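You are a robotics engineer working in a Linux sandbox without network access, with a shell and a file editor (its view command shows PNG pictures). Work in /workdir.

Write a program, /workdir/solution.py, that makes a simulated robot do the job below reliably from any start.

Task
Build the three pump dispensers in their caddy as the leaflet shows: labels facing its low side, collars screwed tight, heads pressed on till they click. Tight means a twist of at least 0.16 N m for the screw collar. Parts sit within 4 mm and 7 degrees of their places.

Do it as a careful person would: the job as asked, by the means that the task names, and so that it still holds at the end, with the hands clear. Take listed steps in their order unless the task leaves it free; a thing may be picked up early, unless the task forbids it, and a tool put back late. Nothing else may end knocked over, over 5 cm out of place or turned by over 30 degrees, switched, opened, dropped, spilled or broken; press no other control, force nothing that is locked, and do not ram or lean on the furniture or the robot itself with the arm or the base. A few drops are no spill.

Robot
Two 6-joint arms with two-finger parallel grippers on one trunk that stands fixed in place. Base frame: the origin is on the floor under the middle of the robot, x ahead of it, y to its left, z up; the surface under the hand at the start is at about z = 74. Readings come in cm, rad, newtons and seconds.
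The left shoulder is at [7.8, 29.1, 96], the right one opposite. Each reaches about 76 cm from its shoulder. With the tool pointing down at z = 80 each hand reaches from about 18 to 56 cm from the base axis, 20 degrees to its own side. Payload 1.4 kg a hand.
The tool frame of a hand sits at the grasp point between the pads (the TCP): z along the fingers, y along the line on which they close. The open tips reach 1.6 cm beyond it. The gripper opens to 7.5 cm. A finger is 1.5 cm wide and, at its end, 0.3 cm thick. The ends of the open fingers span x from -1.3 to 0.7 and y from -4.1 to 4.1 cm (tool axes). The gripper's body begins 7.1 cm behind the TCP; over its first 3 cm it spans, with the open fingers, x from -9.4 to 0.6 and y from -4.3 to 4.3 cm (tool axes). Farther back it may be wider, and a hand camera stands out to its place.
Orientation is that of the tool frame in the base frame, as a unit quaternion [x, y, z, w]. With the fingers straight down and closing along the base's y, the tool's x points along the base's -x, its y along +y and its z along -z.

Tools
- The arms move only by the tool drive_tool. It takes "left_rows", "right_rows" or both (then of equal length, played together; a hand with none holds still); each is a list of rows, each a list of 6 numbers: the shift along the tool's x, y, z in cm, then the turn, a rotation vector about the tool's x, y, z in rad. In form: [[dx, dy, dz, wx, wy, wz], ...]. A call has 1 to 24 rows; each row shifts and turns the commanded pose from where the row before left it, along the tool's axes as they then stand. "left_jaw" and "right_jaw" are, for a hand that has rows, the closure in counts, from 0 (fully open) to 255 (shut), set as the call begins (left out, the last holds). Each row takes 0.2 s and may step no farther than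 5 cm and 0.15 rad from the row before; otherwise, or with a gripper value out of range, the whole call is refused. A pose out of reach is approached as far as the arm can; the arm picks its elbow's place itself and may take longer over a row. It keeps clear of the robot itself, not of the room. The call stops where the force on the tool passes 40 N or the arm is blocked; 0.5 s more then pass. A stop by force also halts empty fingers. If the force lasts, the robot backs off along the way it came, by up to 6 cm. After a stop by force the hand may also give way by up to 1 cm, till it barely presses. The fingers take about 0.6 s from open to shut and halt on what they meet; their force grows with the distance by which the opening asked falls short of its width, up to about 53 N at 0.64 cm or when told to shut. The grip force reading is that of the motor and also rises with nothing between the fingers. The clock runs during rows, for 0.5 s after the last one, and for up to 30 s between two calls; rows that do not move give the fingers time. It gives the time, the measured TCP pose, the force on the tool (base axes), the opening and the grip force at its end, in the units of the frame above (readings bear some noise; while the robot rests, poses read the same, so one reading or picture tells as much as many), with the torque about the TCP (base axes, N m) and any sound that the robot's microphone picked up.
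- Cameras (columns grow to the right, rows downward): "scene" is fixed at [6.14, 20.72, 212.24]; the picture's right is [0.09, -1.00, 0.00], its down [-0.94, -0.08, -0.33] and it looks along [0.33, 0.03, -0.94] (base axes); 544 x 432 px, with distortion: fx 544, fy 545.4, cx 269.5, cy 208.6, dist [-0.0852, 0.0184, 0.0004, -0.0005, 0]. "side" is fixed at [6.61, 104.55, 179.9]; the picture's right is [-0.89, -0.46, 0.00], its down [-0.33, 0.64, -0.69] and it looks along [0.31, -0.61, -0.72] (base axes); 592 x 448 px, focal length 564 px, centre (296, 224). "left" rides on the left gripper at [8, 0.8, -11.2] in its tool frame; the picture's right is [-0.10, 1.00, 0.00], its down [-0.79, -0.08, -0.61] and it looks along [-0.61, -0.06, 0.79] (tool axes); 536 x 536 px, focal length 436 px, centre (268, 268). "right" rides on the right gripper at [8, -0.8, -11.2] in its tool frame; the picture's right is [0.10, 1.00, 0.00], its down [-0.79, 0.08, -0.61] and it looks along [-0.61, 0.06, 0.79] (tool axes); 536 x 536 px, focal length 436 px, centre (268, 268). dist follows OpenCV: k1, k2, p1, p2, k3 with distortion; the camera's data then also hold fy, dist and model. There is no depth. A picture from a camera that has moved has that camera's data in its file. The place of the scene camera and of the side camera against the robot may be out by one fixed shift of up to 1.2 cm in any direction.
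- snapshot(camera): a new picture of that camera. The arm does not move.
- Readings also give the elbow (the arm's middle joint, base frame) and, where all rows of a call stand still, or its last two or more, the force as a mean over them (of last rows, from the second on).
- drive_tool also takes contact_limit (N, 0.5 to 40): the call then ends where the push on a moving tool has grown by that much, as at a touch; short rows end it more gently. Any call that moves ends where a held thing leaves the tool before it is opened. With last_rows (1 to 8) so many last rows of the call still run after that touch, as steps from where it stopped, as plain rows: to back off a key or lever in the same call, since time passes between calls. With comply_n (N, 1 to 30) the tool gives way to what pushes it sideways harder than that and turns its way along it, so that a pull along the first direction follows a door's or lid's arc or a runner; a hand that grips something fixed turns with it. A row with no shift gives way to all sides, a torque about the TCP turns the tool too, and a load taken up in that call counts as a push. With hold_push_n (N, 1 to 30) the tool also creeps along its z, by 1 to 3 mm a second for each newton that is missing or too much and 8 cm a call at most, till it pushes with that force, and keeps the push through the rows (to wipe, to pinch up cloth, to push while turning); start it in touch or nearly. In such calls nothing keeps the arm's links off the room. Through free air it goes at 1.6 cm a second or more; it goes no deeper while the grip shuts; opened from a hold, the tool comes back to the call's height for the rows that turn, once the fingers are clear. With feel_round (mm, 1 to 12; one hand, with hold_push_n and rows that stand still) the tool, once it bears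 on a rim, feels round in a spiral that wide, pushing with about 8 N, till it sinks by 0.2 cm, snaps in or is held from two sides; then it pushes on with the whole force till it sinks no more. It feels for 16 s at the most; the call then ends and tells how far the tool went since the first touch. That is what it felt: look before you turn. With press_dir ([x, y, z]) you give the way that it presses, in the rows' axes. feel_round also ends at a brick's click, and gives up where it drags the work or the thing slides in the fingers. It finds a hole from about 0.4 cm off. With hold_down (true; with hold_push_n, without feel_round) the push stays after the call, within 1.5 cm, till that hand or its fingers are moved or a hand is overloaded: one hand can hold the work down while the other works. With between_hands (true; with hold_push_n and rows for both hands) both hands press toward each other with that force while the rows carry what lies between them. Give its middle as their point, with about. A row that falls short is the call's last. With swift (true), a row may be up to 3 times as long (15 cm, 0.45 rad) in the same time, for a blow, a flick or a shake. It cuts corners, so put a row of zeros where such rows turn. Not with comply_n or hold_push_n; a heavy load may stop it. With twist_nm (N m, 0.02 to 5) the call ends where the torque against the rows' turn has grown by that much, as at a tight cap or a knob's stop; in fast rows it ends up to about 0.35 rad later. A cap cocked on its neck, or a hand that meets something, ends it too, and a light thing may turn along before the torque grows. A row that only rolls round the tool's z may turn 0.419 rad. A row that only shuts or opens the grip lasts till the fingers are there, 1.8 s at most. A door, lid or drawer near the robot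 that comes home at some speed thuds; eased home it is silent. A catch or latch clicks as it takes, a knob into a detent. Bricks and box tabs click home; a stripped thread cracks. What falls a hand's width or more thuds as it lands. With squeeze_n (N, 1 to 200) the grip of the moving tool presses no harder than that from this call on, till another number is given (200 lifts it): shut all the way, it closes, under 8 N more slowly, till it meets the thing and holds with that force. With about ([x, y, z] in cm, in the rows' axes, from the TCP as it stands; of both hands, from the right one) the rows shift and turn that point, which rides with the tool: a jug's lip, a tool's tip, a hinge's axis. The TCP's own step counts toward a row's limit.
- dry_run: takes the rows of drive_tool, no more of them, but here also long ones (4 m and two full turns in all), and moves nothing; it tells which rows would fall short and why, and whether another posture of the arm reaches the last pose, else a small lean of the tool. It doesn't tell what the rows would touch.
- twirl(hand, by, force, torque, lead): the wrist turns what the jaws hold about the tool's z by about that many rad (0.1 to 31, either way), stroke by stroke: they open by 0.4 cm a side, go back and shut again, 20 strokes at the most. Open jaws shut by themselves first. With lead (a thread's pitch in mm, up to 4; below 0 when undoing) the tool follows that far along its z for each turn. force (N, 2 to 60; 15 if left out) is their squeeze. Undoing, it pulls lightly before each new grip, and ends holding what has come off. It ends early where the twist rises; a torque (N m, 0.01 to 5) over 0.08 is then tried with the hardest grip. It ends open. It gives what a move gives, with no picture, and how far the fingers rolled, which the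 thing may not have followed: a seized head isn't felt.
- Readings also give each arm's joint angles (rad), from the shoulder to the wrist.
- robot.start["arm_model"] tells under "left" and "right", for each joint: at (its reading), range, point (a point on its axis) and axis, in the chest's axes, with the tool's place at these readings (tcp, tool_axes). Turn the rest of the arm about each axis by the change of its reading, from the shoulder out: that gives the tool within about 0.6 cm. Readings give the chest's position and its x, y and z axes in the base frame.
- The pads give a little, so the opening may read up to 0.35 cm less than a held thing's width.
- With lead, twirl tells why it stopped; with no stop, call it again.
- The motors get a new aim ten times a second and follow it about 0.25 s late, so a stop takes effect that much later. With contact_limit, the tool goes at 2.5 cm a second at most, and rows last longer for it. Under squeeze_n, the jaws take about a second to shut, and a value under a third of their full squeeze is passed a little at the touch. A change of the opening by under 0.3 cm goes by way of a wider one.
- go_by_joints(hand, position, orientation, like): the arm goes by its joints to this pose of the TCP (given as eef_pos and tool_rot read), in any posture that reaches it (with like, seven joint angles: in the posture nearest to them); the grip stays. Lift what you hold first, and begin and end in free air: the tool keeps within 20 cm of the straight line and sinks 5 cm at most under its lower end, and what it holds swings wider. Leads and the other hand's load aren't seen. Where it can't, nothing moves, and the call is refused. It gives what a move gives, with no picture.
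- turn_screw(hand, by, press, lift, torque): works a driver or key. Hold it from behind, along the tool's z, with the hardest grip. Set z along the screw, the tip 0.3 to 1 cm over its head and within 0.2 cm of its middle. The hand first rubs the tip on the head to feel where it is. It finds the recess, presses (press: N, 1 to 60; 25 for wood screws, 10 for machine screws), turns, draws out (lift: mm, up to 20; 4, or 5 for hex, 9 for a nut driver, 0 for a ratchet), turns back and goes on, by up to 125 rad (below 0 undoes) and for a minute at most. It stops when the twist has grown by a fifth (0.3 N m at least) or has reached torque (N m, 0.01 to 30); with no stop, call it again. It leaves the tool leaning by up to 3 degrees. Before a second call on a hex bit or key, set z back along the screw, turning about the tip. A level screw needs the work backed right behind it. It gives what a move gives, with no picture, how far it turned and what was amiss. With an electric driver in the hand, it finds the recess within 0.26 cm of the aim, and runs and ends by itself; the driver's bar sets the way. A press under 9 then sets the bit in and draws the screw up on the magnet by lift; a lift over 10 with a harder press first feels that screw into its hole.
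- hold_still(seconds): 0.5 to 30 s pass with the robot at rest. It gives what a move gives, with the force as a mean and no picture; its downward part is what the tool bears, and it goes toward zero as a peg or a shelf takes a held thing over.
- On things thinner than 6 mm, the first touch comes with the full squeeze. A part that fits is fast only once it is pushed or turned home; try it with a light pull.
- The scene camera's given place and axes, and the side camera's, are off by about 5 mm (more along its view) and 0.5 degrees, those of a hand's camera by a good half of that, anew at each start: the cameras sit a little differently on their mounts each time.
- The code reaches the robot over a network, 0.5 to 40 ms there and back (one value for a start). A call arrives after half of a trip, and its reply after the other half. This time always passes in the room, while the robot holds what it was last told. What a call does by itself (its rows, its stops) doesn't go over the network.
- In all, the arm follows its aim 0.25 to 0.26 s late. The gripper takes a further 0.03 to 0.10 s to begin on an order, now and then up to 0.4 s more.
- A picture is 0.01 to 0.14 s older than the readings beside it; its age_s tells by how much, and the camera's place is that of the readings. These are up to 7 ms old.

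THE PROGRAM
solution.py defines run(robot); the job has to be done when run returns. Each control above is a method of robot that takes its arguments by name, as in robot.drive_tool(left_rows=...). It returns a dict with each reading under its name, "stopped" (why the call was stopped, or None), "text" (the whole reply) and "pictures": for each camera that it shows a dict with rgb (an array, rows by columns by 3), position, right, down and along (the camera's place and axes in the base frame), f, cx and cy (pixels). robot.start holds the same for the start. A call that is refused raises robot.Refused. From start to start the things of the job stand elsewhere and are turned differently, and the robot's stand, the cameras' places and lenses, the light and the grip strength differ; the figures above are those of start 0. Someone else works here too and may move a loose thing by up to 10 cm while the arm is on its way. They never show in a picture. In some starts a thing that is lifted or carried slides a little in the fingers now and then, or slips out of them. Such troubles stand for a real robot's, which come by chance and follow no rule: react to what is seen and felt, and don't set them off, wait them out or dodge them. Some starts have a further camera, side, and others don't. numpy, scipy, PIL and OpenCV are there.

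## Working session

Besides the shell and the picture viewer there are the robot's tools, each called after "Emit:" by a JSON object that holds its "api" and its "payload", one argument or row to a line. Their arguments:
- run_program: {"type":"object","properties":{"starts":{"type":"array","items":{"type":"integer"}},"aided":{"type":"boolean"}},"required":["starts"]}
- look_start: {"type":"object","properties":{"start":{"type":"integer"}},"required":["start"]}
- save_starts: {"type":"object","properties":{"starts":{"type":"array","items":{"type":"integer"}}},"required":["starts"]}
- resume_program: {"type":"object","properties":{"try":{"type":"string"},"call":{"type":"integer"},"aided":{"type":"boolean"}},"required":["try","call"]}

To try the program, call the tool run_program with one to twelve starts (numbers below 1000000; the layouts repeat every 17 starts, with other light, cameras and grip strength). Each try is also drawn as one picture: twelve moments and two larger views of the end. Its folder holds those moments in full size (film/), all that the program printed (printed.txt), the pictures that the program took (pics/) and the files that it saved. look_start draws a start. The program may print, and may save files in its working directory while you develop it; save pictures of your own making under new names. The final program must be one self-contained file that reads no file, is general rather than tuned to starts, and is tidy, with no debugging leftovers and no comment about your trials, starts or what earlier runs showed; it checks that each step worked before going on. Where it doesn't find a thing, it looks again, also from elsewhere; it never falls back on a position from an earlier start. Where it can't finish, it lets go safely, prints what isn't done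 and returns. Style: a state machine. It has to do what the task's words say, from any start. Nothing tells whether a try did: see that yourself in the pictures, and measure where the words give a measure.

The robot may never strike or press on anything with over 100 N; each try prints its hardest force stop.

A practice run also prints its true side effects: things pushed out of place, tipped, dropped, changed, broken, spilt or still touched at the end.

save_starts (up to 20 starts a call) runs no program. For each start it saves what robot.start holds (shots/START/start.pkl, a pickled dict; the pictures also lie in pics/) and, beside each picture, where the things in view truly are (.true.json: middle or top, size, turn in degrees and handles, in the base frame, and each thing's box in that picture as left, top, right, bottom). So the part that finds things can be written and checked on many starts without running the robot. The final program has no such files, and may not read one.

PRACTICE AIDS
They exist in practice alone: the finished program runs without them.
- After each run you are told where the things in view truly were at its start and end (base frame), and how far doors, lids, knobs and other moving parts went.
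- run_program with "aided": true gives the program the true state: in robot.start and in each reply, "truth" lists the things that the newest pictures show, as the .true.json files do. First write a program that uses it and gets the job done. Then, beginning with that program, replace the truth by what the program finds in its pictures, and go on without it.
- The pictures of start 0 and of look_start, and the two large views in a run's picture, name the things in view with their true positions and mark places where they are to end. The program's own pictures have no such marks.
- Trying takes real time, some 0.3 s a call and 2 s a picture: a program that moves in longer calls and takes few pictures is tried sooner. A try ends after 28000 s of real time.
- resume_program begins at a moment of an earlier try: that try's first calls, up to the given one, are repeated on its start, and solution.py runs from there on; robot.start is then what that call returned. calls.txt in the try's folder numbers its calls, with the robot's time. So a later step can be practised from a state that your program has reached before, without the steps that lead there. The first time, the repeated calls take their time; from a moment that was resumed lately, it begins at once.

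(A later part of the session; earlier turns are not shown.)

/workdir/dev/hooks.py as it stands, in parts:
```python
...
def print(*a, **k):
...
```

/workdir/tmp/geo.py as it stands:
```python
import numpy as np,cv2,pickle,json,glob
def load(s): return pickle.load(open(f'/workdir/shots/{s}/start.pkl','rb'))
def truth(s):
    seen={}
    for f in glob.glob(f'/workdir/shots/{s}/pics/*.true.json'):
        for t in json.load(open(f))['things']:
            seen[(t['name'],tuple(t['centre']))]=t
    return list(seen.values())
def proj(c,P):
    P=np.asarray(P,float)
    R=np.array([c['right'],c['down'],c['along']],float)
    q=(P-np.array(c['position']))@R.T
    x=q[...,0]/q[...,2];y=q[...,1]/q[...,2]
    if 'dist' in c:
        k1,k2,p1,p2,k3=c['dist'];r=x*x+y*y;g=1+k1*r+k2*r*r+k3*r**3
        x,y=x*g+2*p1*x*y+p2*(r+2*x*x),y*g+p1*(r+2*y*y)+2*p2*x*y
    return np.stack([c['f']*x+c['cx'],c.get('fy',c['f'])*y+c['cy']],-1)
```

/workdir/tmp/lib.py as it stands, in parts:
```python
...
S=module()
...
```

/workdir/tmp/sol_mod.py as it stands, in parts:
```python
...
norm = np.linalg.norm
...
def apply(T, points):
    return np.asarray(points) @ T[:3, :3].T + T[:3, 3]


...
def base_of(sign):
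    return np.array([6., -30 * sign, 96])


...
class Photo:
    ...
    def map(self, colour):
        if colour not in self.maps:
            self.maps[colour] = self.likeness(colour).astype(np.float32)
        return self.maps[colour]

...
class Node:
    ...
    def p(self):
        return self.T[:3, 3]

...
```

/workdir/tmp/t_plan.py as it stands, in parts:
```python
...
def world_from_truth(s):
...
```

```bash
cd /workdir && cat src/p1*.py src/p3*.py; cat dev/hooks.py; cat dev/x4.py; cat tmp/t_hard.py tmp/t_plan.py tmp/ck.py tmp/ed.py
```

```text
"""Builds three pump dispensers in their caddy.

One filter keeps the poses of the parts, the cameras and the errors of both arms, and every
picture refines it by fitting the known outlines of the parts. A state machine fetches the parts
in the leaflet's order, lines each one up by sight, seats it by feel and checks the result.

Lengths are in cm, angles in rad, forces in N and torques in N m.
"""
import contextlib
import itertools
import math
from typing import NamedTuple

import cv2
import numpy as np
from scipy.spatial import ConvexHull
from scipy.spatial.transform import Rotation

# ---------------------------------------------------------------------------------- geometry

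TABLE = 74.0
EYE = np.eye(3)
UP = EYE[2]
norm = np.linalg.norm


class Setback(Exception):
    """A step did not work as planned."""


class Slip(Setback):
    """A part has left the hand that held it."""


def ramp(x, zero, one):
    return np.clip((x - zero) / (one - zero), 0, 1)


def wrap(angle, period=2 * math.pi):
    return (angle + period / 2) % period - period / 2


def cross_matrix(v):
    return np.array([[0, -v[2], v[1]], [v[2], 0, -v[0]], [-v[1], v[0], 0]])


def rotation(vector):
    return cv2.Rodrigues(np.array(vector, float))[0]


def rotvec(R):
    return Rotation.from_matrix(R).as_rotvec()


def turn(axis, angle):
    """Rotation about the x, y or z axis (0, 1, 2), for one angle or an array of them."""
    c, s = np.cos(angle), np.sin(angle)
    i, j = (axis + 1) % 3, (axis + 2) % 3
    R = np.zeros(np.shape(angle) + (3, 3))
    R[..., axis, axis] = 1
    R[..., i, i], R[..., i, j], R[..., j, i], R[..., j, j] = c, -s, s, c
    return R


def pose(R=EYE, p=(0, 0, 0)):
    """Homogeneous matrix, or an array of them."""
    T = np.zeros(max(R.shape[:-2], np.shape(p)[:-1], key=len) + (4, 4))
    T[..., :3, :3], T[..., :3, 3], T[..., 3, 3] = R, p, 1
    return T


def shift(p):
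    return pose(EYE, p)


def standing(p, yaw=0.):
    return pose(turn(2, yaw), p)


def inverse(T):
    R = np.swapaxes(T[..., :3, :3], -1, -2)
    return pose(R, -(R @ T[..., :3, 3:])[..., 0])


def apply(T, points):
    return np.asarray(points) @ T[:3, :3].T + T[:3, 3]


def yaw_of(T):
    return math.atan2(T[1, 0] - T[0, 1], T[0, 0] + T[1, 1])


def lean_of(T):
    return math.acos(min(1., T[2, 2]))


def blend(A, B, share):
    """The pose that lies a share of the straight way from A to B."""
    R = A[:3, :3] @ rotation(share * rotvec(A[:3, :3].T @ B[:3, :3]))
    return pose(R, A[:3, 3] + share * (B[:3, 3] - A[:3, 3]))


def gap(A, B):
    """Distance and angle between two poses."""
    cosine = (np.sum(A[:3, :3] * B[:3, :3]) - 1) / 2
    return norm(A[:3, 3] - B[:3, 3]), math.acos(max(-1., min(1., cosine)))


def tool_axes(heading, tilt, roll=0.):
    """Fingers that lean by tilt from straight down toward heading, rolled about themselves."""
    return turn(2, heading) @ turn(1, math.pi - tilt) @ turn(2, roll)


def grid(*axes):
    return [a.ravel() for a in np.meshgrid(*axes, indexing='ij')]


# -------------------------------------------------------------------------------- kinematics

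SIDES = {'left': -1, 'right': 1}
SHOULDER, UPPER_ARM, FOREARM, ELBOW_OFFSET, WRIST = 2., 26.4, 24.5, 6., 7.4
HAND = np.array([4.4, 0, 16.65])
PAD, FLANK = np.array([0, 0, .9]), np.array([0, .47, .65])
LOWEST = np.array([-2.583, -1.535, .035, -1.535, .035, -2.059])
HIGHEST = np.array([3.019, 2.059, 3.054, 1.535, 3.106, 2.059])
STIFFNESS = np.array([80., 80, 80, 10, 10, 10])
FRICTION = np.array([6, 17, 16, 15, 12, 10]) * 1e-3


def base_of(sign):
    return np.array([6., -30 * sign, 96])


def links(sign, q):
    """Axes and origins of the six links, and the TCP, for joint angles of shape (..., 6)."""
    q = np.moveaxis(q, -1, 0)
    R = [turn(2, sign * q[0])]
    R += [R[0] @ turn(1, pitch) for pitch in np.cumsum(q[1:4], axis=0)]
    R.append(R[3] @ turn(0, sign * (q[4] - math.pi / 2)))
    R.append(R[4] @ turn(2, sign * q[5]))
    steps = ((SHOULDER, 0, 0), (0, 0, UPPER_ARM), (-ELBOW_OFFSET, 0, FOREARM), (0, 0, WRIST),
             (0, 0, 0), HAND)
    p = [base_of(sign) + 0 * R[0][..., 0]]
    for axes, step in zip(R, steps):
        p.append(p[-1] + axes @ np.array(step, float))
    return R, p


def forward(sign, q):
    R, p = links(sign, q)
    return pose(R[5], p[6])


def backward(sign, T, excess=0.):
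    """Joint angles for tool poses of shape (..., 4, 4); NaN where the arm is too short.

    A pose that is too far by less than excess is served by a nearly straight arm.
    """
    x, y, z = np.moveaxis(T[..., :3, 3] - T[..., :3, :3] @ HAND - base_of(sign), -1, 0)
    heading = np.arctan2(y, x)
    R = turn(2, -heading) @ T[..., :3, :3]
    pitch = np.arctan2(R[..., 0, 2], R[..., 2, 2]) % (2 * math.pi)
    R = turn(1, -pitch) @ R
    swing = np.arctan2(-R[..., 1, 2], R[..., 2, 2])
    R = turn(0, -swing) @ R
    out, up = np.hypot(x, y) - SHOULDER - WRIST * np.sin(pitch), z - WRIST * np.cos(pitch)
    lower = math.hypot(FOREARM, ELBOW_OFFSET)
    cosine = (out ** 2 + up ** 2 - UPPER_ARM ** 2 - lower ** 2) / (2 * UPPER_ARM * lower)
    within = (cosine > -1) & (np.hypot(out, up) < UPPER_ARM + lower - .2 + excess)
    cosine = np.where(within, np.minimum(cosine, .985), np.nan)
    bend = np.arccos(cosine)
    lift = np.arctan2(out, up) - np.arctan2(lower * np.sin(bend), UPPER_ARM + lower * cosine)
    elbow = bend + math.atan2(ELBOW_OFFSET, FOREARM)
    return np.stack([sign * heading, lift, elbow, pitch - lift - elbow, sign * swing + math.pi / 2,
                     sign * np.arctan2(R[..., 1, 0], R[..., 0, 0])], -1)


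def joint_axes(sign, R):
    return np.array([sign * UP, R[1][:, 1], R[2][:, 1], R[3][:, 1], sign * R[4][:, 0],
                     sign * R[5][:, 2]])


def weight_torques(sign, q):
    """Torque of the arm's own weight about each joint."""
    R, p = links(sign, q)
    middles = np.array([p[0], (p[1] + p[2]) / 2, (p[2] + p[3]) / 2, (p[3] + p[4]) / 2,
                        p[4] + 2 * R[5][:, 2], p[4] + R[5] @ [.5, 0, 7.5]])
    weights = np.array([0, 1.3, 1., .45, .4, .6]) * .0981
    levers = np.array([weights[j:] @ (middles[j:] - p[j]) for j in range(6)])
    return np.sum(np.cross(UP, levers) * joint_axes(sign, R), 1)


# ------------------------------------------------------------------------------------ vision

# Blur makes things look smaller by about this many pixels all round.
BLEED = .4


class View:
    """A camera's lens at a pose whose axes are the picture's right, down and along."""

    def __init__(self, picture, T):
        self.R, self.p = T[:3, :3], T[:3, 3]
        self.focal = np.array([picture['f'], picture.get('fy', picture['f'])])
        self.centre = np.array([picture['cx'], picture['cy']]) - .5
        self.distortion = picture.get('dist')
        self.size = np.array(picture['rgb'].shape[1::-1])

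    def distort(self, xy):
        if self.distortion is None:
            return xy
        k1, k2, p1, p2, k3 = self.distortion
        x, y = xy[..., 0], xy[..., 1]
        r = np.minimum(x * x + y * y, 1.)
        gain = 1 + r * (k1 + r * (k2 + r * k3))
        return np.stack([x * gain + 2 * p1 * x * y + p2 * (r + 2 * x * x),
                         y * gain + p1 * (r + 2 * y * y) + 2 * p2 * x * y], -1)

    def project(self, points):
        q = (points - self.p) @ self.R
        return self.distort(q[..., :2] / np.maximum(q[..., 2:], .05)) * self.focal + self.centre

    def depth(self, points):
        return (points - self.p) @ self.R[:, 2]

    def scale(self, point):
        """Pixels for each cm at that point."""
        return self.focal[0] / max(self.depth(point), 2.)

    def inside(self, pixels, border=4):
        return np.all((pixels > border) & (pixels < self.size - 1 - border), -1)

    def on_level(self, pixels, z):
        """Where the rays of these pixels meet the level z; far off if they don't."""
        seen = (np.asarray(pixels, float) - self.centre) / self.focal
        xy = seen
        for _ in range(4):
            xy = xy + seen - self.distort(xy)
        rays = xy @ self.R[:, :2].T + self.R[:, 2]
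        reach = (z - self.p[2]) / (rays[..., 2:] + 1e-9)
        return self.p + rays * np.where(reach > 0, reach, 1e3)

    def slopes(self, points, normals):
        """How fast the pixels of points move along their normals with a twist of the points."""
        moved = self.project(points + .01 * EYE[:, None]) - self.project(points)
        pull = np.einsum('kij,ij->ik', moved, normals) / .01
        return np.c_[pull, np.cross(points, pull)]


def outline(shape, T, view, spacing=2.5):
    """Points on a shape's outline, in its own frame, and their outward normals in the picture."""
    points, normals = [np.zeros((0, 3))], [np.zeros((0, 2))]
    eye = apply(inverse(T), view.p)
    for piece in shape.pieces:
        corners = apply(T, piece.points)
        if view.depth(corners).min() < .5:
            continue
        pixels = view.project(corners)
        start = cv2.convexHull(pixels.astype(np.float32), returnPoints=False).ravel()
        end = np.roll(start, -1)
        edges = pixels[end] - pixels[start]
        lengths = norm(edges, axis=1) + 1e-9
        way = np.r_[0, np.cumsum(lengths)]
        count = int(np.clip(way[-1] / spacing, 8, 240))
        at = (np.arange(count) + .5) * way[-1] / count
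        k = np.searchsorted(way, at) - 1
        share = ((at - way[k]) / lengths[k])[:, None]
        found = piece.points[start[k]] * (1 - share) + piece.points[end[k]] * share
        free = np.ones(count, bool)
        for other in shape.pieces:
            if other is not piece:
                free &= np.isinf(other.hit(eye, found - eye, .02))
        points.append(found[free])
        normals.append((edges[k, ::-1] * (1, -1) / lengths[k, None])[free])
    return np.vstack(points), np.vstack(normals)


def sample(image, pixels):
    pixels = np.asarray(pixels, np.float32)
    flat = pixels.reshape(-1, pixels.shape[-2], 2)
    values = cv2.remap(image, flat, None, cv2.INTER_LINEAR, borderMode=cv2.BORDER_REPLICATE)
    return values.reshape(pixels.shape[:-1] + image.shape[2:])


def commonest_colour(pixels):
    """The colour that most of the brighter pixels share."""
    logs = np.log(pixels + 1.)
    logs = logs[logs.mean(1) > np.percentile(logs.mean(1), 80) - .6]
    hues = np.diff(logs, axis=1)
    trials = hues[::max(1, len(hues) // 80)]
    close = norm(trials[:, None] - hues, axis=2) < .03
    return np.exp(np.median(logs[close[close.sum(1).argmax()]], axis=0)) - 1


class Photo:
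    """A picture, balanced so that the table is grey, and its maps of the parts' colours.

    White things take on the shade of what is round them, and so do the bottles' glossy flanks
    when seen from close by: any edge may be theirs.
    """

    def __init__(self, rgb, table_colour, close):
        self.glossy = ('white', *COLOURS) if close else ('white',)
        self.image = rgb.astype(np.float32) / np.float32(table_colour)
        r, g, b = cv2.split(cv2.GaussianBlur(self.image, (0, 0), .6))
        total = r + g + b + .1
        self.light, self.red, self.yellow = (r + g + b) / 3, (r - g) / total, (g - b) / total
        self.maps = {}

    def map(self, colour):
        if colour not in self.maps:
            self.maps[colour] = self.likeness(colour).astype(np.float32)
        return self.maps[colour]

    def likeness(self, colour):
        light, red, yellow = self.light, self.red, self.yellow
        if colour == 'orange':
            return ramp(red, .07, .17) * ramp(red - 1.15 * yellow, -.01, .03)
        if colour == 'brown':
            return ramp(red, .03, .09) * ramp(red - 1.15 * yellow, -.03, .01) * ramp(light, .8, .55)
        if colour == 'wood':
            return (ramp(yellow, .02, .055) * ramp(yellow - 1.05 * red, -.01, .01)
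                    * ramp(red, 0, .02))
        if colour == 'rack':
            return ramp(red, .04, .09) * ramp(red - .7 * yellow, -.01, .015)
        if colour == 'green':
            return ramp(red, -.04, -.1) * ramp(yellow, -.05, 0)
        if colour == 'blue':
            return ramp(yellow, -.06, -.13) * ramp(red, -.01, -.05)
        if colour == 'dark':
            return ramp(light, .75, .4) * ramp(np.hypot(red, yellow + .015), .11, .06)
        if colour == 'table':
            return ramp(light, .4, .6) * ramp(np.hypot(red, yellow), .04, .02) * (1 - self.map('paper'))
        if colour == 'paper':
            return ramp(light, .6, .8) * ramp(red + yellow, -.01, -.025)
        return (ramp(light, .4, .6) * ramp(red + yellow, 0, -.03)
                * ramp(np.hypot(red, yellow + .02), .09, .05))

    def grain(self, width):
        """How clearly the picture has edges of one direction, as vectors of twice their angle."""
        if width not in self.maps:
            image = cv2.GaussianBlur(np.sqrt(self.image), (0, 0), .4 + .3 * width)
            x, y = (cv2.Sobel(image, -1, k, 1 - k) * width / 8 for k in (1, 0))
            sums = np.dstack([(x * x - y * y).sum(2), (2 * x * y).sum(2), (x * x + y * y).sum(2)])
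            sums = cv2.GaussianBlur(sums, (0, 0), .8 * width)
            self.maps[width] = sums[..., :2] / (sums[..., 2:] + 2e-4)
        return self.maps[width]

    def borders(self, pixels, normals, width):
        """How well the picture's edges, of whatever colours, run across the normals."""
        x, y = np.moveaxis(normals, -1, 0)
        grain = sample(self.grain(width), pixels)
        return grain[..., 0] * (x * x - y * y) + grain[..., 1] * 2 * x * y

    def edges(self, colour, pixels, normals, reach):
        """Offset along each normal to where the colour ends, and how clear that edge is."""
        steps = np.arange(-int(2 * reach) - 8, int(2 * reach) + 9) / 2
        lines = pixels[:, None] + steps[:, None] * normals[:, None]
        aside = normals[:, None, ::-1] * (-.6, .6)
        colours = (sample(self.image, lines + aside) + sample(self.image, lines - aside)) / 2
        sums = np.cumsum(sample(self.map(colour), lines), 1)
        at = np.arange(8, len(steps) - 8)
        drop = (sums[:, at - 2] - sums[:, at - 7] - sums[:, at + 6] + sums[:, at + 1]) / 5
        contrast = norm(colours[:, at + 1] - colours[:, at - 1], axis=2)
        if colour in self.glossy:
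            drop = np.maximum(drop, self.borders(lines[:, at], normals[:, None], 1) - .2)
        best = (np.maximum(drop, 0) * contrast * (1 - .4 * (steps[at] / (reach + 1)) ** 2)).argmax(1)
        row = np.arange(len(pixels))
        near = at[best, None] + np.arange(-3, 4)
        change = colours[row, near[:, -1]] - colours[row, near[:, 0]]
        slope = colours[row[:, None], near + 1] - colours[row[:, None], near - 1]
        mass = np.maximum(np.einsum('ijk,ik->ij', slope, change), 0) ** 2 + 1e-15
        clear = ramp(drop[row, best], .15, .45) * ramp(contrast[row, best], .02, .08)
        return (mass * steps[near]).sum(1) / mass.sum(1) + BLEED, clear

    def search(self, colour, pixels, normals, window, blocked):
        """Shifts of an outline within a window, and how well it borders the colour at each."""
< truncated lines 378-388 >
...mum(usable.sum(1), .7 * usable.shape[1])




# ================================================================ development hooks
import os, pickle, time, traceback, sys, gzip
np.set_printoptions(precision=2, suppress=True, linewidth=200)
_KIND = {'neck seal': 'seal', 'screw collar': 'collar', 'pump head': 'head', 'caddy': 'caddy', 'pump': 'pump', **{c + ' bottle': c for c in COLOURS}}
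class _D: log = None; n = 0; looks = 0; truth = None; t = 0; replies = []; t0 = time.time(); builder = None; overlays = True; prints = 0; depth = 0; events = None
def say(*a):
    print('[%d %.0fs]' % (_D.n, time.time() - _D.t0), *a, file=_D.log, flush=True)
class Proxy:
    def __init__(s, robot): s.robot = robot; s.start = robot.start; s.Refused = robot.Refused
    def __getstate__(s): return dict(start=s.start)
    def __getattr__(s, name):
        if name.startswith('__') or name == 'robot': raise AttributeError(name)
        def call(**k):
            r = getattr(s.robot, name)(**k); _D.n += 1
            _D.truth = r.get('truth', _D.truth)
            pics = {c: {**p, 'rgb': cv2.imencode('.png', p['rgb'])[1]} for c, p in (r.get('pictures') or {}).items()}
            pickle.dump((name, k, {**r, 'pictures': pics}), _D.rec); _D.rec.flush()
            if name != 'snapshot':
                odd = [l for l in r['text'].split('\n') if not l.startswith(('left', 'right', 't:', 'chest', 'truth', 'stops so far', 'heard: none'))]
                if odd or r['stopped']: say('TEXT', r['stopped'], odd)
            return r
        return call
def true_parts():
    out = []
    for t in _D.truth or []:
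        if t['name'] in _KIND: out.append((_KIND[t['name']], np.array(t['centre'], float), t.get('yaw', 0), t.get('tilt', 0)))
    return out
_MID = {'seal': (0, 0, .64), 'pump': (0, 0, -3.6), 'caddy': (0, 0, 3.1), 'collar': (0, 0, 1.1), 'head': (0, -1.55, 1.1)}
def versus(t):
    c = apply(t.T, _MID.get(t.kind, (0, 0, 6.1))); o = [a for a in true_parts() if a[0] == t.kind]
    if not o: return '%s %s' % (t.kind, c)
    k, p, yaw, tilt = min(o, key=lambda a: norm(a[1] - c))
    return '%s true %s yaw %s tilt %s err %s dyaw %.1f lean %.1f' % (t.kind, p, yaw, tilt, c - p, math.degrees(wrap(yaw_of(t.T) - math.radians(yaw), t.shape.period or 1e-9)), math.degrees(lean_of(t.T)))
def overlay(world, name, pic):
    kept = dict(world.table_colours); st = Study(world, name, pic); world.table_colours = kept; im = pic['rgb'][:, :, ::-1].copy(); v = st.view
    for s in st.sight([t for t in world.things if t.located]):
        u = v.project(apply(s.thing.T, s.points)); e, c = st.photo.edges(s.thing.shape.colour, u, s.normals, 2.5)
        for a, ee, cc in zip(np.round(u).astype(int), e, c):
            if 0 <= a[1] < im.shape[0] and 0 <= a[0] < im.shape[1]: im[a[1], a[0]] = (0, 255, 0) if cc > .3 and abs(ee) < 1.5 else (0, 0, 255)
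    return im
_look = World.look
def look(self, name, picture=None, *a, **k):
    picture = picture or self.robot.snapshot(camera=name)['pictures'][name]
    t0 = time.process_time(); st = _look(self, name, picture, *a, **k); q = st.qualities
    say('look', name, '%.1fs' % (time.process_time() - t0), ' '.join('%s%.2f' % (t.kind[:3], v) for t, v in q.items() if name in SIDES or v < .5), *['MISS ' + t.kind for t in st.missing], *['v%s%.1f' % (t.kind[:3], t.votes) for t in q if t.kind in AMBIGUITIES and t.votes < 4 and name in SIDES])
    b = _D.builder
    if b and b.plan and b.plan.part and _D.truth and name in SIDES and b.job and b.state.__name__ not in ('choose', 'search'):
        say('     ', versus(b.plan.part), 'Q%.2f/%.2f' % (q.get(b.plan.part, -1), st.shares.get(b.plan.part, -1)), held(b.plan.part))
        if b.plan.place.anchor and b.state.__name__ not in ('approach', 'grasp'): say('     ', versus(b.plan.place.anchor))
    if _D.overlays:
        im = overlay(self, name, picture); cv2.putText(im, '%d %s' % (_D.n, b.state.__name__ if b else ''), (4, 16), 0, .55, (255, 0, 255), 2)
        cv2.imwrite('o%04d_%s.jpg' % (_D.n, name), im, [cv2.IMWRITE_JPEG_QUALITY, 92])
    return st
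def held(t):
    if not isinstance(t.parent, Tool): return ''
    e = t.belief.x[t.cells]; return 'inhand %s %s' % (e[:3], np.degrees(e[3:]).round(1))
World.look = look
_stand = World.stand
def stand(self, thing, T):
    was = thing.p if thing.located else None; _stand(self, thing, T)
    if _D.n > 0: say('  STAND from', was, versus(thing))
World.stand = stand
_print = print
def print(*a, **k):
    if 'file' not in k:
        if sys.exc_info()[0] not in (None, Setback): say(traceback.format_exc())
        say('PRINT', *a); a = ('[%d]' % _D.n, *a)
        b = _D.builder
        if b and b.plan and b.plan.part and _D.truth: say('     ', versus(b.plan.part))
        _D.prints += 1
        if not str(a[1]).startswith(('Not done', 'All three', 'Trace')): return
        a = (str(a)[:150], 'setbacks', _D.prints - 1)
    _print(*a, **k)
_settle = Arm.settle
def settle(self, goal, point, slack, *a, **k):
    n = _D.n; e = _settle(self, goal, point, slack, *a, **k)
    say('  settle %d calls err %.2f' % (_D.n - n, e), apply(self.tool.T, point) - apply(goal, point)); return e
Arm.settle = settle
_jaws = Arm.jaws
def jaws(self, *a, **k):
    r = _jaws(self, *a, **k); say('  jaws', a, self.tool.opening, self.reply[self.side + '_grip_force']); return r
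Arm.jaws = jaws
def status(arm, tag=''):
    r = arm.reply; b = _D.builder
    say('  st', tag, 'F', r.get(arm.side + '_mean force', r[arm.side + '_force']), 'M', r[arm.side + '_moment'], 'lag', np.round(1e3 * (arm.aim - arm.tool.q)).astype(int), 'open', arm.tool.opening, 'off %.2f %.2f' % b.offset() if b.plan and b.plan.part else '', 'turned %.2f' % b.job.turned if b.job and b.job.turned else '')
_work = Arm.work
def work(self, path, *a, **k):
    r = _work(self, path, *a, **k); status(self); return r
Arm.work = work
def checkpoint(b):
    with gzip.open('c%04d_%s.pkl' % (_D.n, b.state.__name__), 'wb', 1) as f:
        start = b.world.robot.start
        b.world.robot.start = {**start, 'pictures': {c: {**p, 'rgb': np.zeros_like(p['rgb'])} for c, p in start['pictures'].items()}}
        pickle.dump(b, f); b.world.robot.start = start
class _U(pickle.Unpickler):
    def find_class(s, m, n): return globals()[n] if n in globals() and not m.startswith(('numpy', 'builtins', 'scipy')) else super().find_class(m, n)
def restore(path, robot):
    b = _U(gzip.open(path)).load(); b.world.robot.robot = robot; b.world.robot.Refused = robot.Refused
    _D.n = int(os.path.basename(path)[1:5]); return b
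def _register():
    import types
    if __name__ not in sys.modules or getattr(sys.modules[__name__], 'Builder', None) is not Builder:
        m = types.ModuleType(__name__); m.__dict__.update(globals()); sys.modules[__name__] = m
def traced(b):
    name = b.state.__name__
    if name == 'screw': return
    if name in ('choose', 'approach', 'align', 'recover', 'take_collar', 'thread', 'work_in', 'press', 'drag', 'square', 'verify'):
        try: checkpoint(b)
        except Exception as e: say('no checkpoint', repr(e))
    say('==', name, b.job or '', *((b.plan.arm.side, 'cost %.2f tilt %.0f' % (b.plan.cost, math.degrees(math.atan2(math.hypot(*b.plan.grip[:2, 2]), -b.plan.grip[2, 2])) * np.sign(-b.plan.grip[2, 0] or 1)), b.plan.part.p, '' if b.plan.place.anchor else 'RELAY %s' % b.plan.place.T[:3, 3]) if name == 'approach' else ()), (b.strokes.arm.side, np.round(b.strokes[2:], 2)) if name == 'square' else '')
def _ident(t): return None if t is None else t.side if isinstance(t, Tool) else _D.builder.world.things.index(t)
def _record(cls, name, make):
    f = getattr(cls, name)
    def g(self, *a, **k):
        if _D.depth == 0 and (_D.builder or name == 'update'):
            pickle.dump((_D.n, _D.builder.state.__name__ if _D.builder else 'init', name, *make(self, *a, **k)), _D.events); _D.events.flush()
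        _D.depth += 1
        try: return f(self, *a, **k)
        finally: _D.depth -= 1
    setattr(cls, name, g)
_record(Tool, 'update', lambda s, q, lag, o: (s.side, q, lag, o))
_record(World, 'look', lambda s, name, picture=None, seek=False: (name, picture is not None, seek))
_record(World, 'lose', lambda s, t: (_ident(t),))
_record(World, 'take', lambda s, t, tool, grip: (_ident(t), tool.side, grip))
_record(Thing, 'loosen', lambda s, d: (_ident(s), d))
_record(Thing, 'attach', lambda s, p, d: (_ident(s), _ident(p), d))
_record(Thing, 'put', lambda s, p, T, d: (_ident(s), _ident(p), T, d, s.T, None))
RESUME = None
LIMIT = 14
def stop_at(b): return b.setbacks >= LIMIT or _D.n > 1500
def resumed(b): pass
def run(robot):
    _register(); _D.log = open('log.txt', 'w'); _D.rec = open('rec.pkl', 'wb'); _D.events = open('events.pkl', 'wb'); _D.truth = robot.start.get('truth'); _D.t0 = time.time()
    pickle.dump(dict(robot.start), _D.rec)
    try:
        b = _D.builder = restore(RESUME, robot) if RESUME else Builder(Proxy(robot))
        resumed(b)
        while b.state and not stop_at(b):
            traced(b)
            b.step()
        b.report()
    except Exception:
        say(traceback.format_exc()); print(traceback.format_exc()[-400:])
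    try: checkpoint(b)
    except Exception: pass
    say('END cpu %.0f' % time.process_time())


# ---- experiment: does a fitted head turn on its stem?
def truth_of(t):
    c = apply(t.T, _MID.get(t.kind, (0, 0, 6.1)))
    return min([a for a in true_parts() if a[0] == t.kind], key=lambda a: norm(a[1] - c))[1:]
def twist(b):
    w = b.world
    for job, by in ((b.jobs[-1], -.4), (b.jobs[-1], .8), (b.jobs[-1], -.4)):
        b.job = job; head = job.part; bottle = head.parent
        w.look('scene')
        yaw = math.radians(truth_of(head)[1]) - yaw_of(bottle.T)
        head.put(bottle, standing(15.4 * UP, yaw), SEATED)
        _print(str(job), 'before', truth_of(head), truth_of(bottle), file=sys.stdout)
        offers = [(grip_costs(arm, head, head.T, 2, NARROW, [head], abs(np.sin(HEADINGS)) > .9) + 3 * (TILTS - .1) ** 2, arm) for arm in b.arms]
        cost, arm = min(offers, key=lambda o: o[0].min()); k = np.unravel_index(cost.argmin(), cost.shape)
        grip = grips('head', HEADINGS[k], TILTS[k])
        b.plan = Plan(0, arm, head, grip, b.goal('head'))
        b.reach(arm, head, withdrawn(head.T @ grip), 2.4 + NARROW)
        arm.glide(head.T @ grip, .7); arm.settle(head.T @ grip, PAD, spread(.15, .14, .025, .05), 5)
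        b.pinch(arm, head)
        T0 = arm.tool.T
        for s in np.linspace(0, by, 4)[1:]:
            arm.work(arm.line(standing(head.p, s) @ shift(-head.p) @ T0, .7))
            w.robot.snapshot(camera='scene')
            _print('  turned %.0f' % math.degrees(s), truth_of(head), truth_of(bottle)[1:], arm.reply[arm.side + '_moment'], file=sys.stdout)
        arm.relax(); arm.jaws(4); arm.glide(withdrawn(arm.tool.T)); b.rest(arm)
        w.robot.snapshot(camera='scene')
        _print('  after', truth_of(head), truth_of(bottle), file=sys.stdout)
    return None
def resumed(b): b.jobs = [j for j in b.jobs if j.pocket == 1]
Builder.finish = twist
import ck
from lib import *
CASES={'a':('017_start17',505,'collar'),'b':('017_start21',678,'head'),'b2':('017_start21',692,'head'),'c':('017_start31',686,'head'),'d':('017_start23',93,'blue'),'e':('017_start27',0,'head'),'f':('017_start33',0,'collar')}
def get(k):
    run,n,kind=CASES[k];b=ck.load(run,n)
    for a in b.arms:a.caution=0;a.tool.balls=a.tool.arm_balls(a.tool.q)
    return b,b.world,[t for t in b.world.all(kind) if not t.fitted][0]
if __name__=='__main__':
  for k in sys.argv[1:]:
    b,w,t=get(k);print(k,t.p,'yaw',math.degrees(S.yaw_of(t.T)),'rack',w.one('rack').p,'caddy',b.caddy.p,'leaflet',w.one('leaflet').p,[a.tool.base.p for a in b.arms],[np.linalg.norm((a.tool.base.p-t.p)[:2]) for a in b.arms])
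    t0=time.time();p=S.plan_drag(b.arms,t)
    print('  ',time.time()-t0,p.cost,p.arm and (p.arm.side,p.place.T[:3,3],p.arm.tool.joints_for(t.T@p.grip)))
from lib import *
from geo import load,truth
def world_from_truth(s):
    st=load(s);b=S.Builder(types.SimpleNamespace(start=st));w=b.world
    for n in ('scene','side'):
        if n in st['pictures']: w.look(n,st['pictures'][n],seek=True)
    for t in w.things:
        if t.kind not in('rack','leaflet','pump'):t.located=False
    pumps=[p for k,p,yaw in true_poses(truth(s)) if k=='pump']
    if len(pumps)==3:
        for t in w.all('pump'):t.located=False
        w.stand(w.one('rack'),S.standing((*np.mean(pumps,0)[:2],74),np.pi/2))
    for k,p,yaw in true_poses(truth(s)):
        if k=='pump':continue
        t=next((t for t in w.all(k) if not t.located),None)
        if t:t.put(None,S.standing((p[0],p[1],74),yaw),S.ON_TABLE*.1);w.footprints.append(p[:2])
    return b
def tilt(g): return math.degrees(math.atan2(-g[2,0],-g[2,2]))
if __name__=='__main__':
  for s in map(int,sys.argv[1:]):
    b=world_from_truth(s);w=b.world;o=[];t0=time.time()
    for job in b.jobs:
        b.job=job;txt=job.kind[:2]
        for _ in range(4):
            parts=b.loose_parts()
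            if not parts:txt+=' none';break
            p=b.best_plan(parts)
            if not p.arm:txt+=' FAIL %s'%parts[0].p;break
            txt+=' %s%s%s%.1f/%.0f'%('' if p.part.kind==job.kind else '<%s %s>'%(p.part.kind,p.place.T[:2,3]),'' if p.place.anchor else 'drag' if p.place.entry==0 else 'relay',p.arm.side[0].upper(),p.cost,tilt(p.grip))
            p.part.put(p.place.anchor,p.place.local,S.ON_TABLE*.1)
            if p.place.anchor:
                p.part.fitted=True
                if job.kind=='collar':
                    k=min((S.plan_strokes(a,p.part) for a in b.arms),key=lambda k:k.cost);txt+=' [%s %.0f %.1f]'%(k.arm.side[0],np.degrees(k.tilt),k.first-k.last)
                break
        o.append(txt)
    print(s,'%.0fs'%(time.time()-t0),' | '.join(o),flush=True)
from lib import *
import gzip
class Called(Exception): pass
class Proxy:
    class Refused(Exception): pass
    def __getattr__(s,name):
        if name.startswith('__'): raise AttributeError(name)
        def call(**k): raise Called(name)
        return call
class U(pickle.Unpickler):
    def find_class(s,m,n): return Proxy if n=='Proxy' else getattr(S,n) if hasattr(S,n) and not m.startswith(('numpy','builtins','scipy')) else super().find_class(m,n)
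def load(run,n): return U(gzip.open(sorted(glob.glob(f'/workdir/runs/{run}/c{n:04d}_*.pkl'))[-1])).load()
import glob
def rep(old,new,count=1):
    hits=[f for f in sorted(glob.glob('/workdir/src/*.py')) if old in open(f).read()]
    assert len(hits)==1,(len(hits),old)
    s=open(hits[0]).read();assert count==0 or s.count(old)==count,(s.count(old),old)
    open(hits[0],'w').write(s.replace(old,new))
def between(a,b,new):
    hits=[f for f in sorted(glob.glob('/workdir/src/*.py')) if a in open(f).read()]
    assert len(hits)==1,(len(hits),a)
    s=open(hits[0]).read();assert s.count(a)==1,(s.count(a),a);i=s.index(a);j=len(s) if b is None else s.index(b,i+len(a))
    open(hits[0],'w').write(s[:i]+new+s[j:])
```

```bash
cd /workdir/tmp && export OMP_NUM_THREADS=1 OPENBLAS_NUM_THREADS=1 && cat lib.py && (python t_plan.py 0 1 2 3 4 5 6 7 8 > a.txt 2>&1 & python t_plan.py 9 10 11 12 13 14 15 16 > b.txt 2>&1; wait); cat a.txt b.txt | cut -c1-520
```

```text
import sys,glob,types,pickle,json,cv2,numpy as np,math,time
sys.path[:0]=['/workdir/tmp']
np.set_printoptions(precision=2,suppress=True,linewidth=200)
def module():
    src=''.join(open(f).read() for f in sorted(glob.glob('/workdir/src/p*.py')))
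    open('/workdir/tmp/sol_mod.py','w').write(src)
    import sol_mod;return sol_mod
S=module()
KIND={'neck seal':'seal','screw collar':'collar','pump head':'head','caddy':'caddy','pump':'pump',**{c+' bottle':c for c in('green','brown','blue')}}
def true_poses(T):
    out=[]
    for t in T:
        if t['name'] not in KIND: continue
        k=KIND[t['name']];yaw=math.radians(t['yaw']);sh=S.SHAPES[k];p=np.array(t['centre'],float)-S.turn(2,yaw)@(0,-1.55 if k=='head' else 0,0)
        p[2]-={'seal':.64,'pump':-3.6,'caddy':3.1,'collar':1.1,'head':1.1}.get(k,6.1);out.append((k,p,yaw))
    return out
def compare(world,T):
    o=[];TP=true_poses(T)
    for t in world.things:
        if t.kind in('rack','leaflet'):
            o.append('%s %s'%(t.kind,'%.0f,%.0f,%.0f'%(*t.p[:2],math.degrees(S.yaw_of(t.T))) if t.located else '--'));continue
        if not t.located:o.append(t.kind+' --');continue
        k,p,yaw=min([a for a in TP if a[0]==t.kind],key=lambda a:np.linalg.norm(a[1]-t.p))
        o.append('%s%s %.1f%s'%(t.kind[:4],'?'*int(t.doubted),np.linalg.norm(p-t.p),'/%.0f'%math.degrees(S.wrap(S.yaw_of(t.T)-yaw,t.shape.period)) if t.shape.period else ''))
    return ' | '.join(o)
def overlay(world,name,pic,k=1.5):
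    st=S.Study(world,name,pic);im=cv2.resize(pic['rgb'][:,:,::-1].copy(),None,fx=k,fy=k,interpolation=cv2.INTER_CUBIC);v=st.view
    tool=st.camera.parent
    for s in st.sight([t for t in world.things if t.located]+(list(tool.fingers.values()) if tool else [])):
        u=v.project(S.apply(s.thing.T,s.points));e,c=st.photo.edges(s.thing.shape.colour,u,s.normals,2.5)
        for a,ee,cc in zip(u,e,c): cv2.circle(im,tuple(np.round((a+.5)*k-.5).astype(int).tolist()),1,(0,255,0) if cc>.3 and abs(ee)<1.2 else (0,0,255),-1 if k>1.6 else 0)
    return im
0 39s gr L0.7/10 | br L0.7/10 | bl L0.7/10 | se L0.5/10 | se L0.6/5 | se L1.1/25 | pu L1.6/40 | pu L1.9/45 | pu L2.3/50 | co L0.5/10 [l 10 2.6] | co L0.6/10 [l 10 2.6] | co dragR36.9/35 dragR33.1/44 FAIL [65.66 -4.28 74.  ] | he L0.5/20 | he L2.5/45 | he L5.3/-10
1 29s gr L0.7/10 | br L0.7/15 | bl L0.7/10 | se L0.5/10 | se L0.5/10 | se L0.5/10 | pu L1.6/40 | pu L2.3/50 | pu R3.0/55 | co L0.5/10 [l 10 2.6] | co L0.5/10 [l 10 2.6] | co L0.6/20 [l 10 2.6] | he L0.7/15 | he L0.6/15 | he L1.0/30
2 60s gr L0.7/15 | br L0.8/20 | bl L1.0/25 | se L0.6/10 | se L0.6/15 | se L0.8/25 | pu L2.7/55 | pu R2.3/50 | pu R1.6/40 | co L0.5/15 [l 15 2.6] | co L0.7/20 [l 25 2.3] | co FAIL [59.4  1.4 74. ] | he L0.5/20 | he L0.9/30 | he relayL4.5/35 L0.9/30
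3 47s gr <collar [ 32. -12.]>relayL0.8/30 L0.8/15 | br L0.7/15 | bl L1.6/40 | se L0.6/15 | se L0.6/15 | se L0.5/10 | pu R1.9/45 | pu L2.7/55 | pu L3.7/65 | co L0.6/20 [l 25 2.4] | co L0.6/15 [l 20 2.6] | co relayR4.0/-30 L0.5/15 [l 15 2.6] | he L1.0/20 | he L4.7/25 | he relayR4.0/-30 L0.5/20
4 24s gr L3.7/65 | br L0.7/10 | bl L4.6/70 | se L0.5/10 | se L0.5/10 | se L0.7/-10 | pu L0.8/20 | pu L0.8/20 | pu L0.9/25 | co L0.5/15 [l 10 2.6] | co L0.5/10 [l 10 2.6] | co L0.7/-10 [l 10 2.6] | he L0.6/20 | he L0.5/15 | he L2.0/35
5 60s gr L0.7/10 | br L0.7/10 | bl L0.7/15 | se L0.5/10 | se L0.5/10 | se L0.6/15 | pu L2.7/55 | pu R1.9/45 | pu R1.3/35 | co L0.5/10 [l 10 2.6] | co L0.8/25 [l 10 2.6] | co L1.1/35 [l 25 2.6] | he L0.5/15 | he relayR4.0/-30 L0.5/15 | he R1.8/-25
6 46s gr L0.7/10 | br L0.8/20 | bl relayL4.6/80 L0.7/15 | se L0.5/10 | se L0.5/10 | se dragL1.9/-3 L1.5/40 | pu L0.8/20 | pu L0.8/20 | pu L0.9/25 | co L0.5/10 [l 10 2.6] | co L0.5/10 [l 10 2.6] | co relayR5.2/-30 L0.5/15 [l 10 2.6] | he L0.5/15 | he L2.2/10 | he relayL4.4/40 L0.5/20
7 35s gr L1.3/35 | br L0.7/10 | bl L0.7/10 | se L0.5/10 | se L0.5/10 | se L0.5/10 | pu L1.1/30 | pu L1.3/35 | pu L1.9/45 | co L0.5/10 [l 10 2.6] | co L0.5/0 [l 10 2.6] | co L0.5/0 [l 10 2.6] | he L0.8/-15 | he L0.7/-5 | he relayL4.7/45 L0.5/10
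8 27s gr L0.8/20 | br L1.1/25 | bl L1.6/40 | se L0.6/15 | se L0.8/25 | se L1.2/35 | pu L2.9/55 | pu L3.7/65 | pu L4.9/75 | co L0.6/20 [l 20 2.3] | co L0.9/30 [l 30 1.9] | co L1.5/40 [l 40 1.2] | he L1.0/20 | he L2.4/-30 | he relayR5.5/40 L1.9/40
9 33s gr L1.1/30 | br L0.9/25 | bl L0.7/10 | se L0.7/20 | se L0.5/10 | se L0.6/5 | pu L1.6/40 | pu L1.9/45 | pu L2.3/50 | co L0.9/30 [l 25 2.1] | co L1.0/-20 [l 10 2.6] | co R2.5/45 [l 10 2.6] | he L1.4/35 | he L1.2/20 | he relayR4.0/40 L0.5/15
10 52s gr L1.8/40 | br L0.7/10 | bl L0.8/20 | se L0.5/10 | se L0.5/10 | se L0.7/20 | pu L1.1/30 | pu L1.3/35 | pu L1.9/45 | co L0.5/10 [l 10 2.6] | co L0.5/10 [l 10 2.6] | co L0.7/25 [l 10 2.6] | he L0.4/10 | he L0.9/15 | he dragL3.5/-28 L0.7/25
11 55s gr <head [29.23  7.34]>relayL0.7/25 L0.7/10 | br L0.8/20 | bl L3.4/60 | se L0.5/10 | se L0.5/10 | se L0.5/10 | pu L1.9/45 | pu L2.3/50 | pu R1.9/45 | co L0.5/10 [l 10 2.6] | co L0.5/10 [l 10 2.6] | co L0.6/20 [l 10 2.6] | he L0.5/15 | he L5.2/10 | he relayR4.0/-30 L0.5/15
12 29s gr L0.7/15 | br L0.7/10 | bl L0.7/10 | se L0.6/15 | se L0.5/10 | se L0.5/10 | pu L1.6/40 | pu L2.3/50 | pu L3.1/60 | co L0.6/20 [l 20 2.3] | co L0.6/10 [l 10 2.6] | co L1.5/-30 [l 10 2.6] | he L0.6/20 | he L0.5/15 | he L0.8/10
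13 21s gr L0.7/10 | br L0.7/10 | bl L0.7/10 | se L0.5/10 | se L0.5/10 | se L0.5/10 | pu L0.9/25 | pu L0.9/25 | pu L1.1/30 | co L0.5/10 [l 10 2.6] | co L0.5/10 [l 10 2.6] | co L0.5/10 [l 10 2.6] | he L0.6/5 | he L1.2/0 | he L3.0/-15
14 45s gr L0.9/20 | br L0.7/10 | bl L0.7/10 | se L0.5/10 | se L0.5/10 | se L0.5/10 | pu L1.9/45 | pu L2.3/50 | pu R2.3/50 | co L0.5/10 [l 10 2.6] | co L0.5/10 [l 10 2.6] | co L0.5/10 [l 10 2.6] | he L0.4/10 | he L0.5/15 | he dragR36.8/-26 dragR32.3/43 FAIL [67.   -7.54 74.  ]
15 52s gr <collar [28. 10.]>relayL0.6/30 L0.7/15 | br L0.7/15 | bl L0.8/20 | se L0.5/10 | se L0.6/15 | se L0.8/25 | pu L0.9/25 | pu L1.1/30 | pu L1.3/35 | co L0.5/15 [l 20 2.6] | co L0.6/20 [l 20 2.4] | co L1.6/-30 [l 25 2.1] | he L0.5/20 | he relayR4.1/40 L0.5/20 | he dragL3.3/20 relayL4.4/20 L0.7/25
16 64s gr L0.7/10 | br L1.1/30 | bl L0.7/10 | se L0.5/10 | se L0.5/10 | se L0.6/0 | pu L1.3/35 | pu L1.6/40 | pu L1.9/45 | co L0.5/10 [l 10 2.6] | co L0.5/10 [l 10 2.6] | co FAIL [67.5 -1.6 74. ] | he L1.7/-5 | he relayR4.1/40 L0.5/15 | he relayL5.8/-15 L0.7/20
```

```bash
cd /workdir/tmp && export OMP_NUM_THREADS=1 OPENBLAS_NUM_THREADS=1 && cat > t_top.py <<'E'
from t_plan import *
K=5.2
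def px(p): return (int((62-p[1])*K),int((92-p[0])*K))
def draw(b,title=''):
    im=np.full((int(95*K),int(112*K),3),255,np.uint8)
    for a in b.arms:
        c=px(a.tool.base.p)
        for r,col in((66.5,(180,220,180)),(75,(200,200,240))):cv2.circle(im,c,int(r*K),col,1)
        cv2.circle(im,c,6,(0,0,0),-1)
    for t in b.world.things:
        if not t.located:continue
        col={'green':(0,160,0),'blue':(255,0,0),'brown':(0,60,120),'seal':(0,140,255),'collar':(0,0,0),'head':(150,0,150),'pump':(170,170,170)}.get(t.kind,(90,140,180))
        for pc in t.shape.pieces:
            cv2.polylines(im,[cv2.convexHull(np.array([px(p) for p in S.apply(t.T,pc.points)]))],True,col,1)
    cv2.putText(im,title,(8,24),0,.8,(0,0,200),2);return im
if __name__=='__main__':
    ims=[]
    for s in map(int,sys.argv[1:]):
        b=world_from_truth(s);ims.append(draw(b,str(s)))
        print(s,[(t.kind,t.p[:2].round(1).tolist(),round(min(np.linalg.norm((t.p-S.base_of(g))[:2]) for g in(1,-1)),1)) for t in b.world.things if t.located and t.kind not in('pump','leaflet') and (t.kind in('rack','caddy') or min(np.linalg.norm((t.p-S.base_of(g))[:2]) for g in(1,-1))>58)])
    while len(ims)%3:ims.append(ims[0]*0)
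    cv2.imwrite('m.png',np.vstack([np.hstack(ims[i:i+3]) for i in range(0,len(ims),3)]))
E
python t_top.py 0 2 4 6 14 16
```

```text
0 [('caddy', [48.7, 34.2], np.float64(42.9)), ('rack', [55.0, -3.0], np.float64(55.9)), ('collar', [73.3, -4.6], np.float64(71.9))]
2 [('caddy', [51.1, 9.0], np.float64(49.7)), ('rack', [55.0, -18.0], np.float64(50.4)), ('collar', [59.4, 1.4], np.float64(60.6))]
4 [('green', [39.1, 93.6], np.float64(71.7)), ('blue', [56.7, 84.0], np.float64(74.1)), ('caddy', [39.9, 40.2], np.float64(35.4)), ('rack', [50.0, 17.0], np.float64(45.9))]
6 [('blue', [57.2, 87.0], np.float64(76.6)), ('seal', [39.6, 92.9], np.float64(71.3)), ('caddy', [46.1, 44.3], np.float64(42.6)), ('rack', [50.0, 17.0], np.float64(45.9))]
14 [('caddy', [32.4, 27.7], np.float64(26.5)), ('rack', [55.0, -8.0], np.float64(53.7)), ('head', [75.7, -10.6], np.float64(72.3))]
16 [('caddy', [39.6, 32.4], np.float64(33.7)), ('rack', [55.0, 2.0], np.float64(56.4)), ('collar', [67.5, -1.6], np.float64(67.7))]
```

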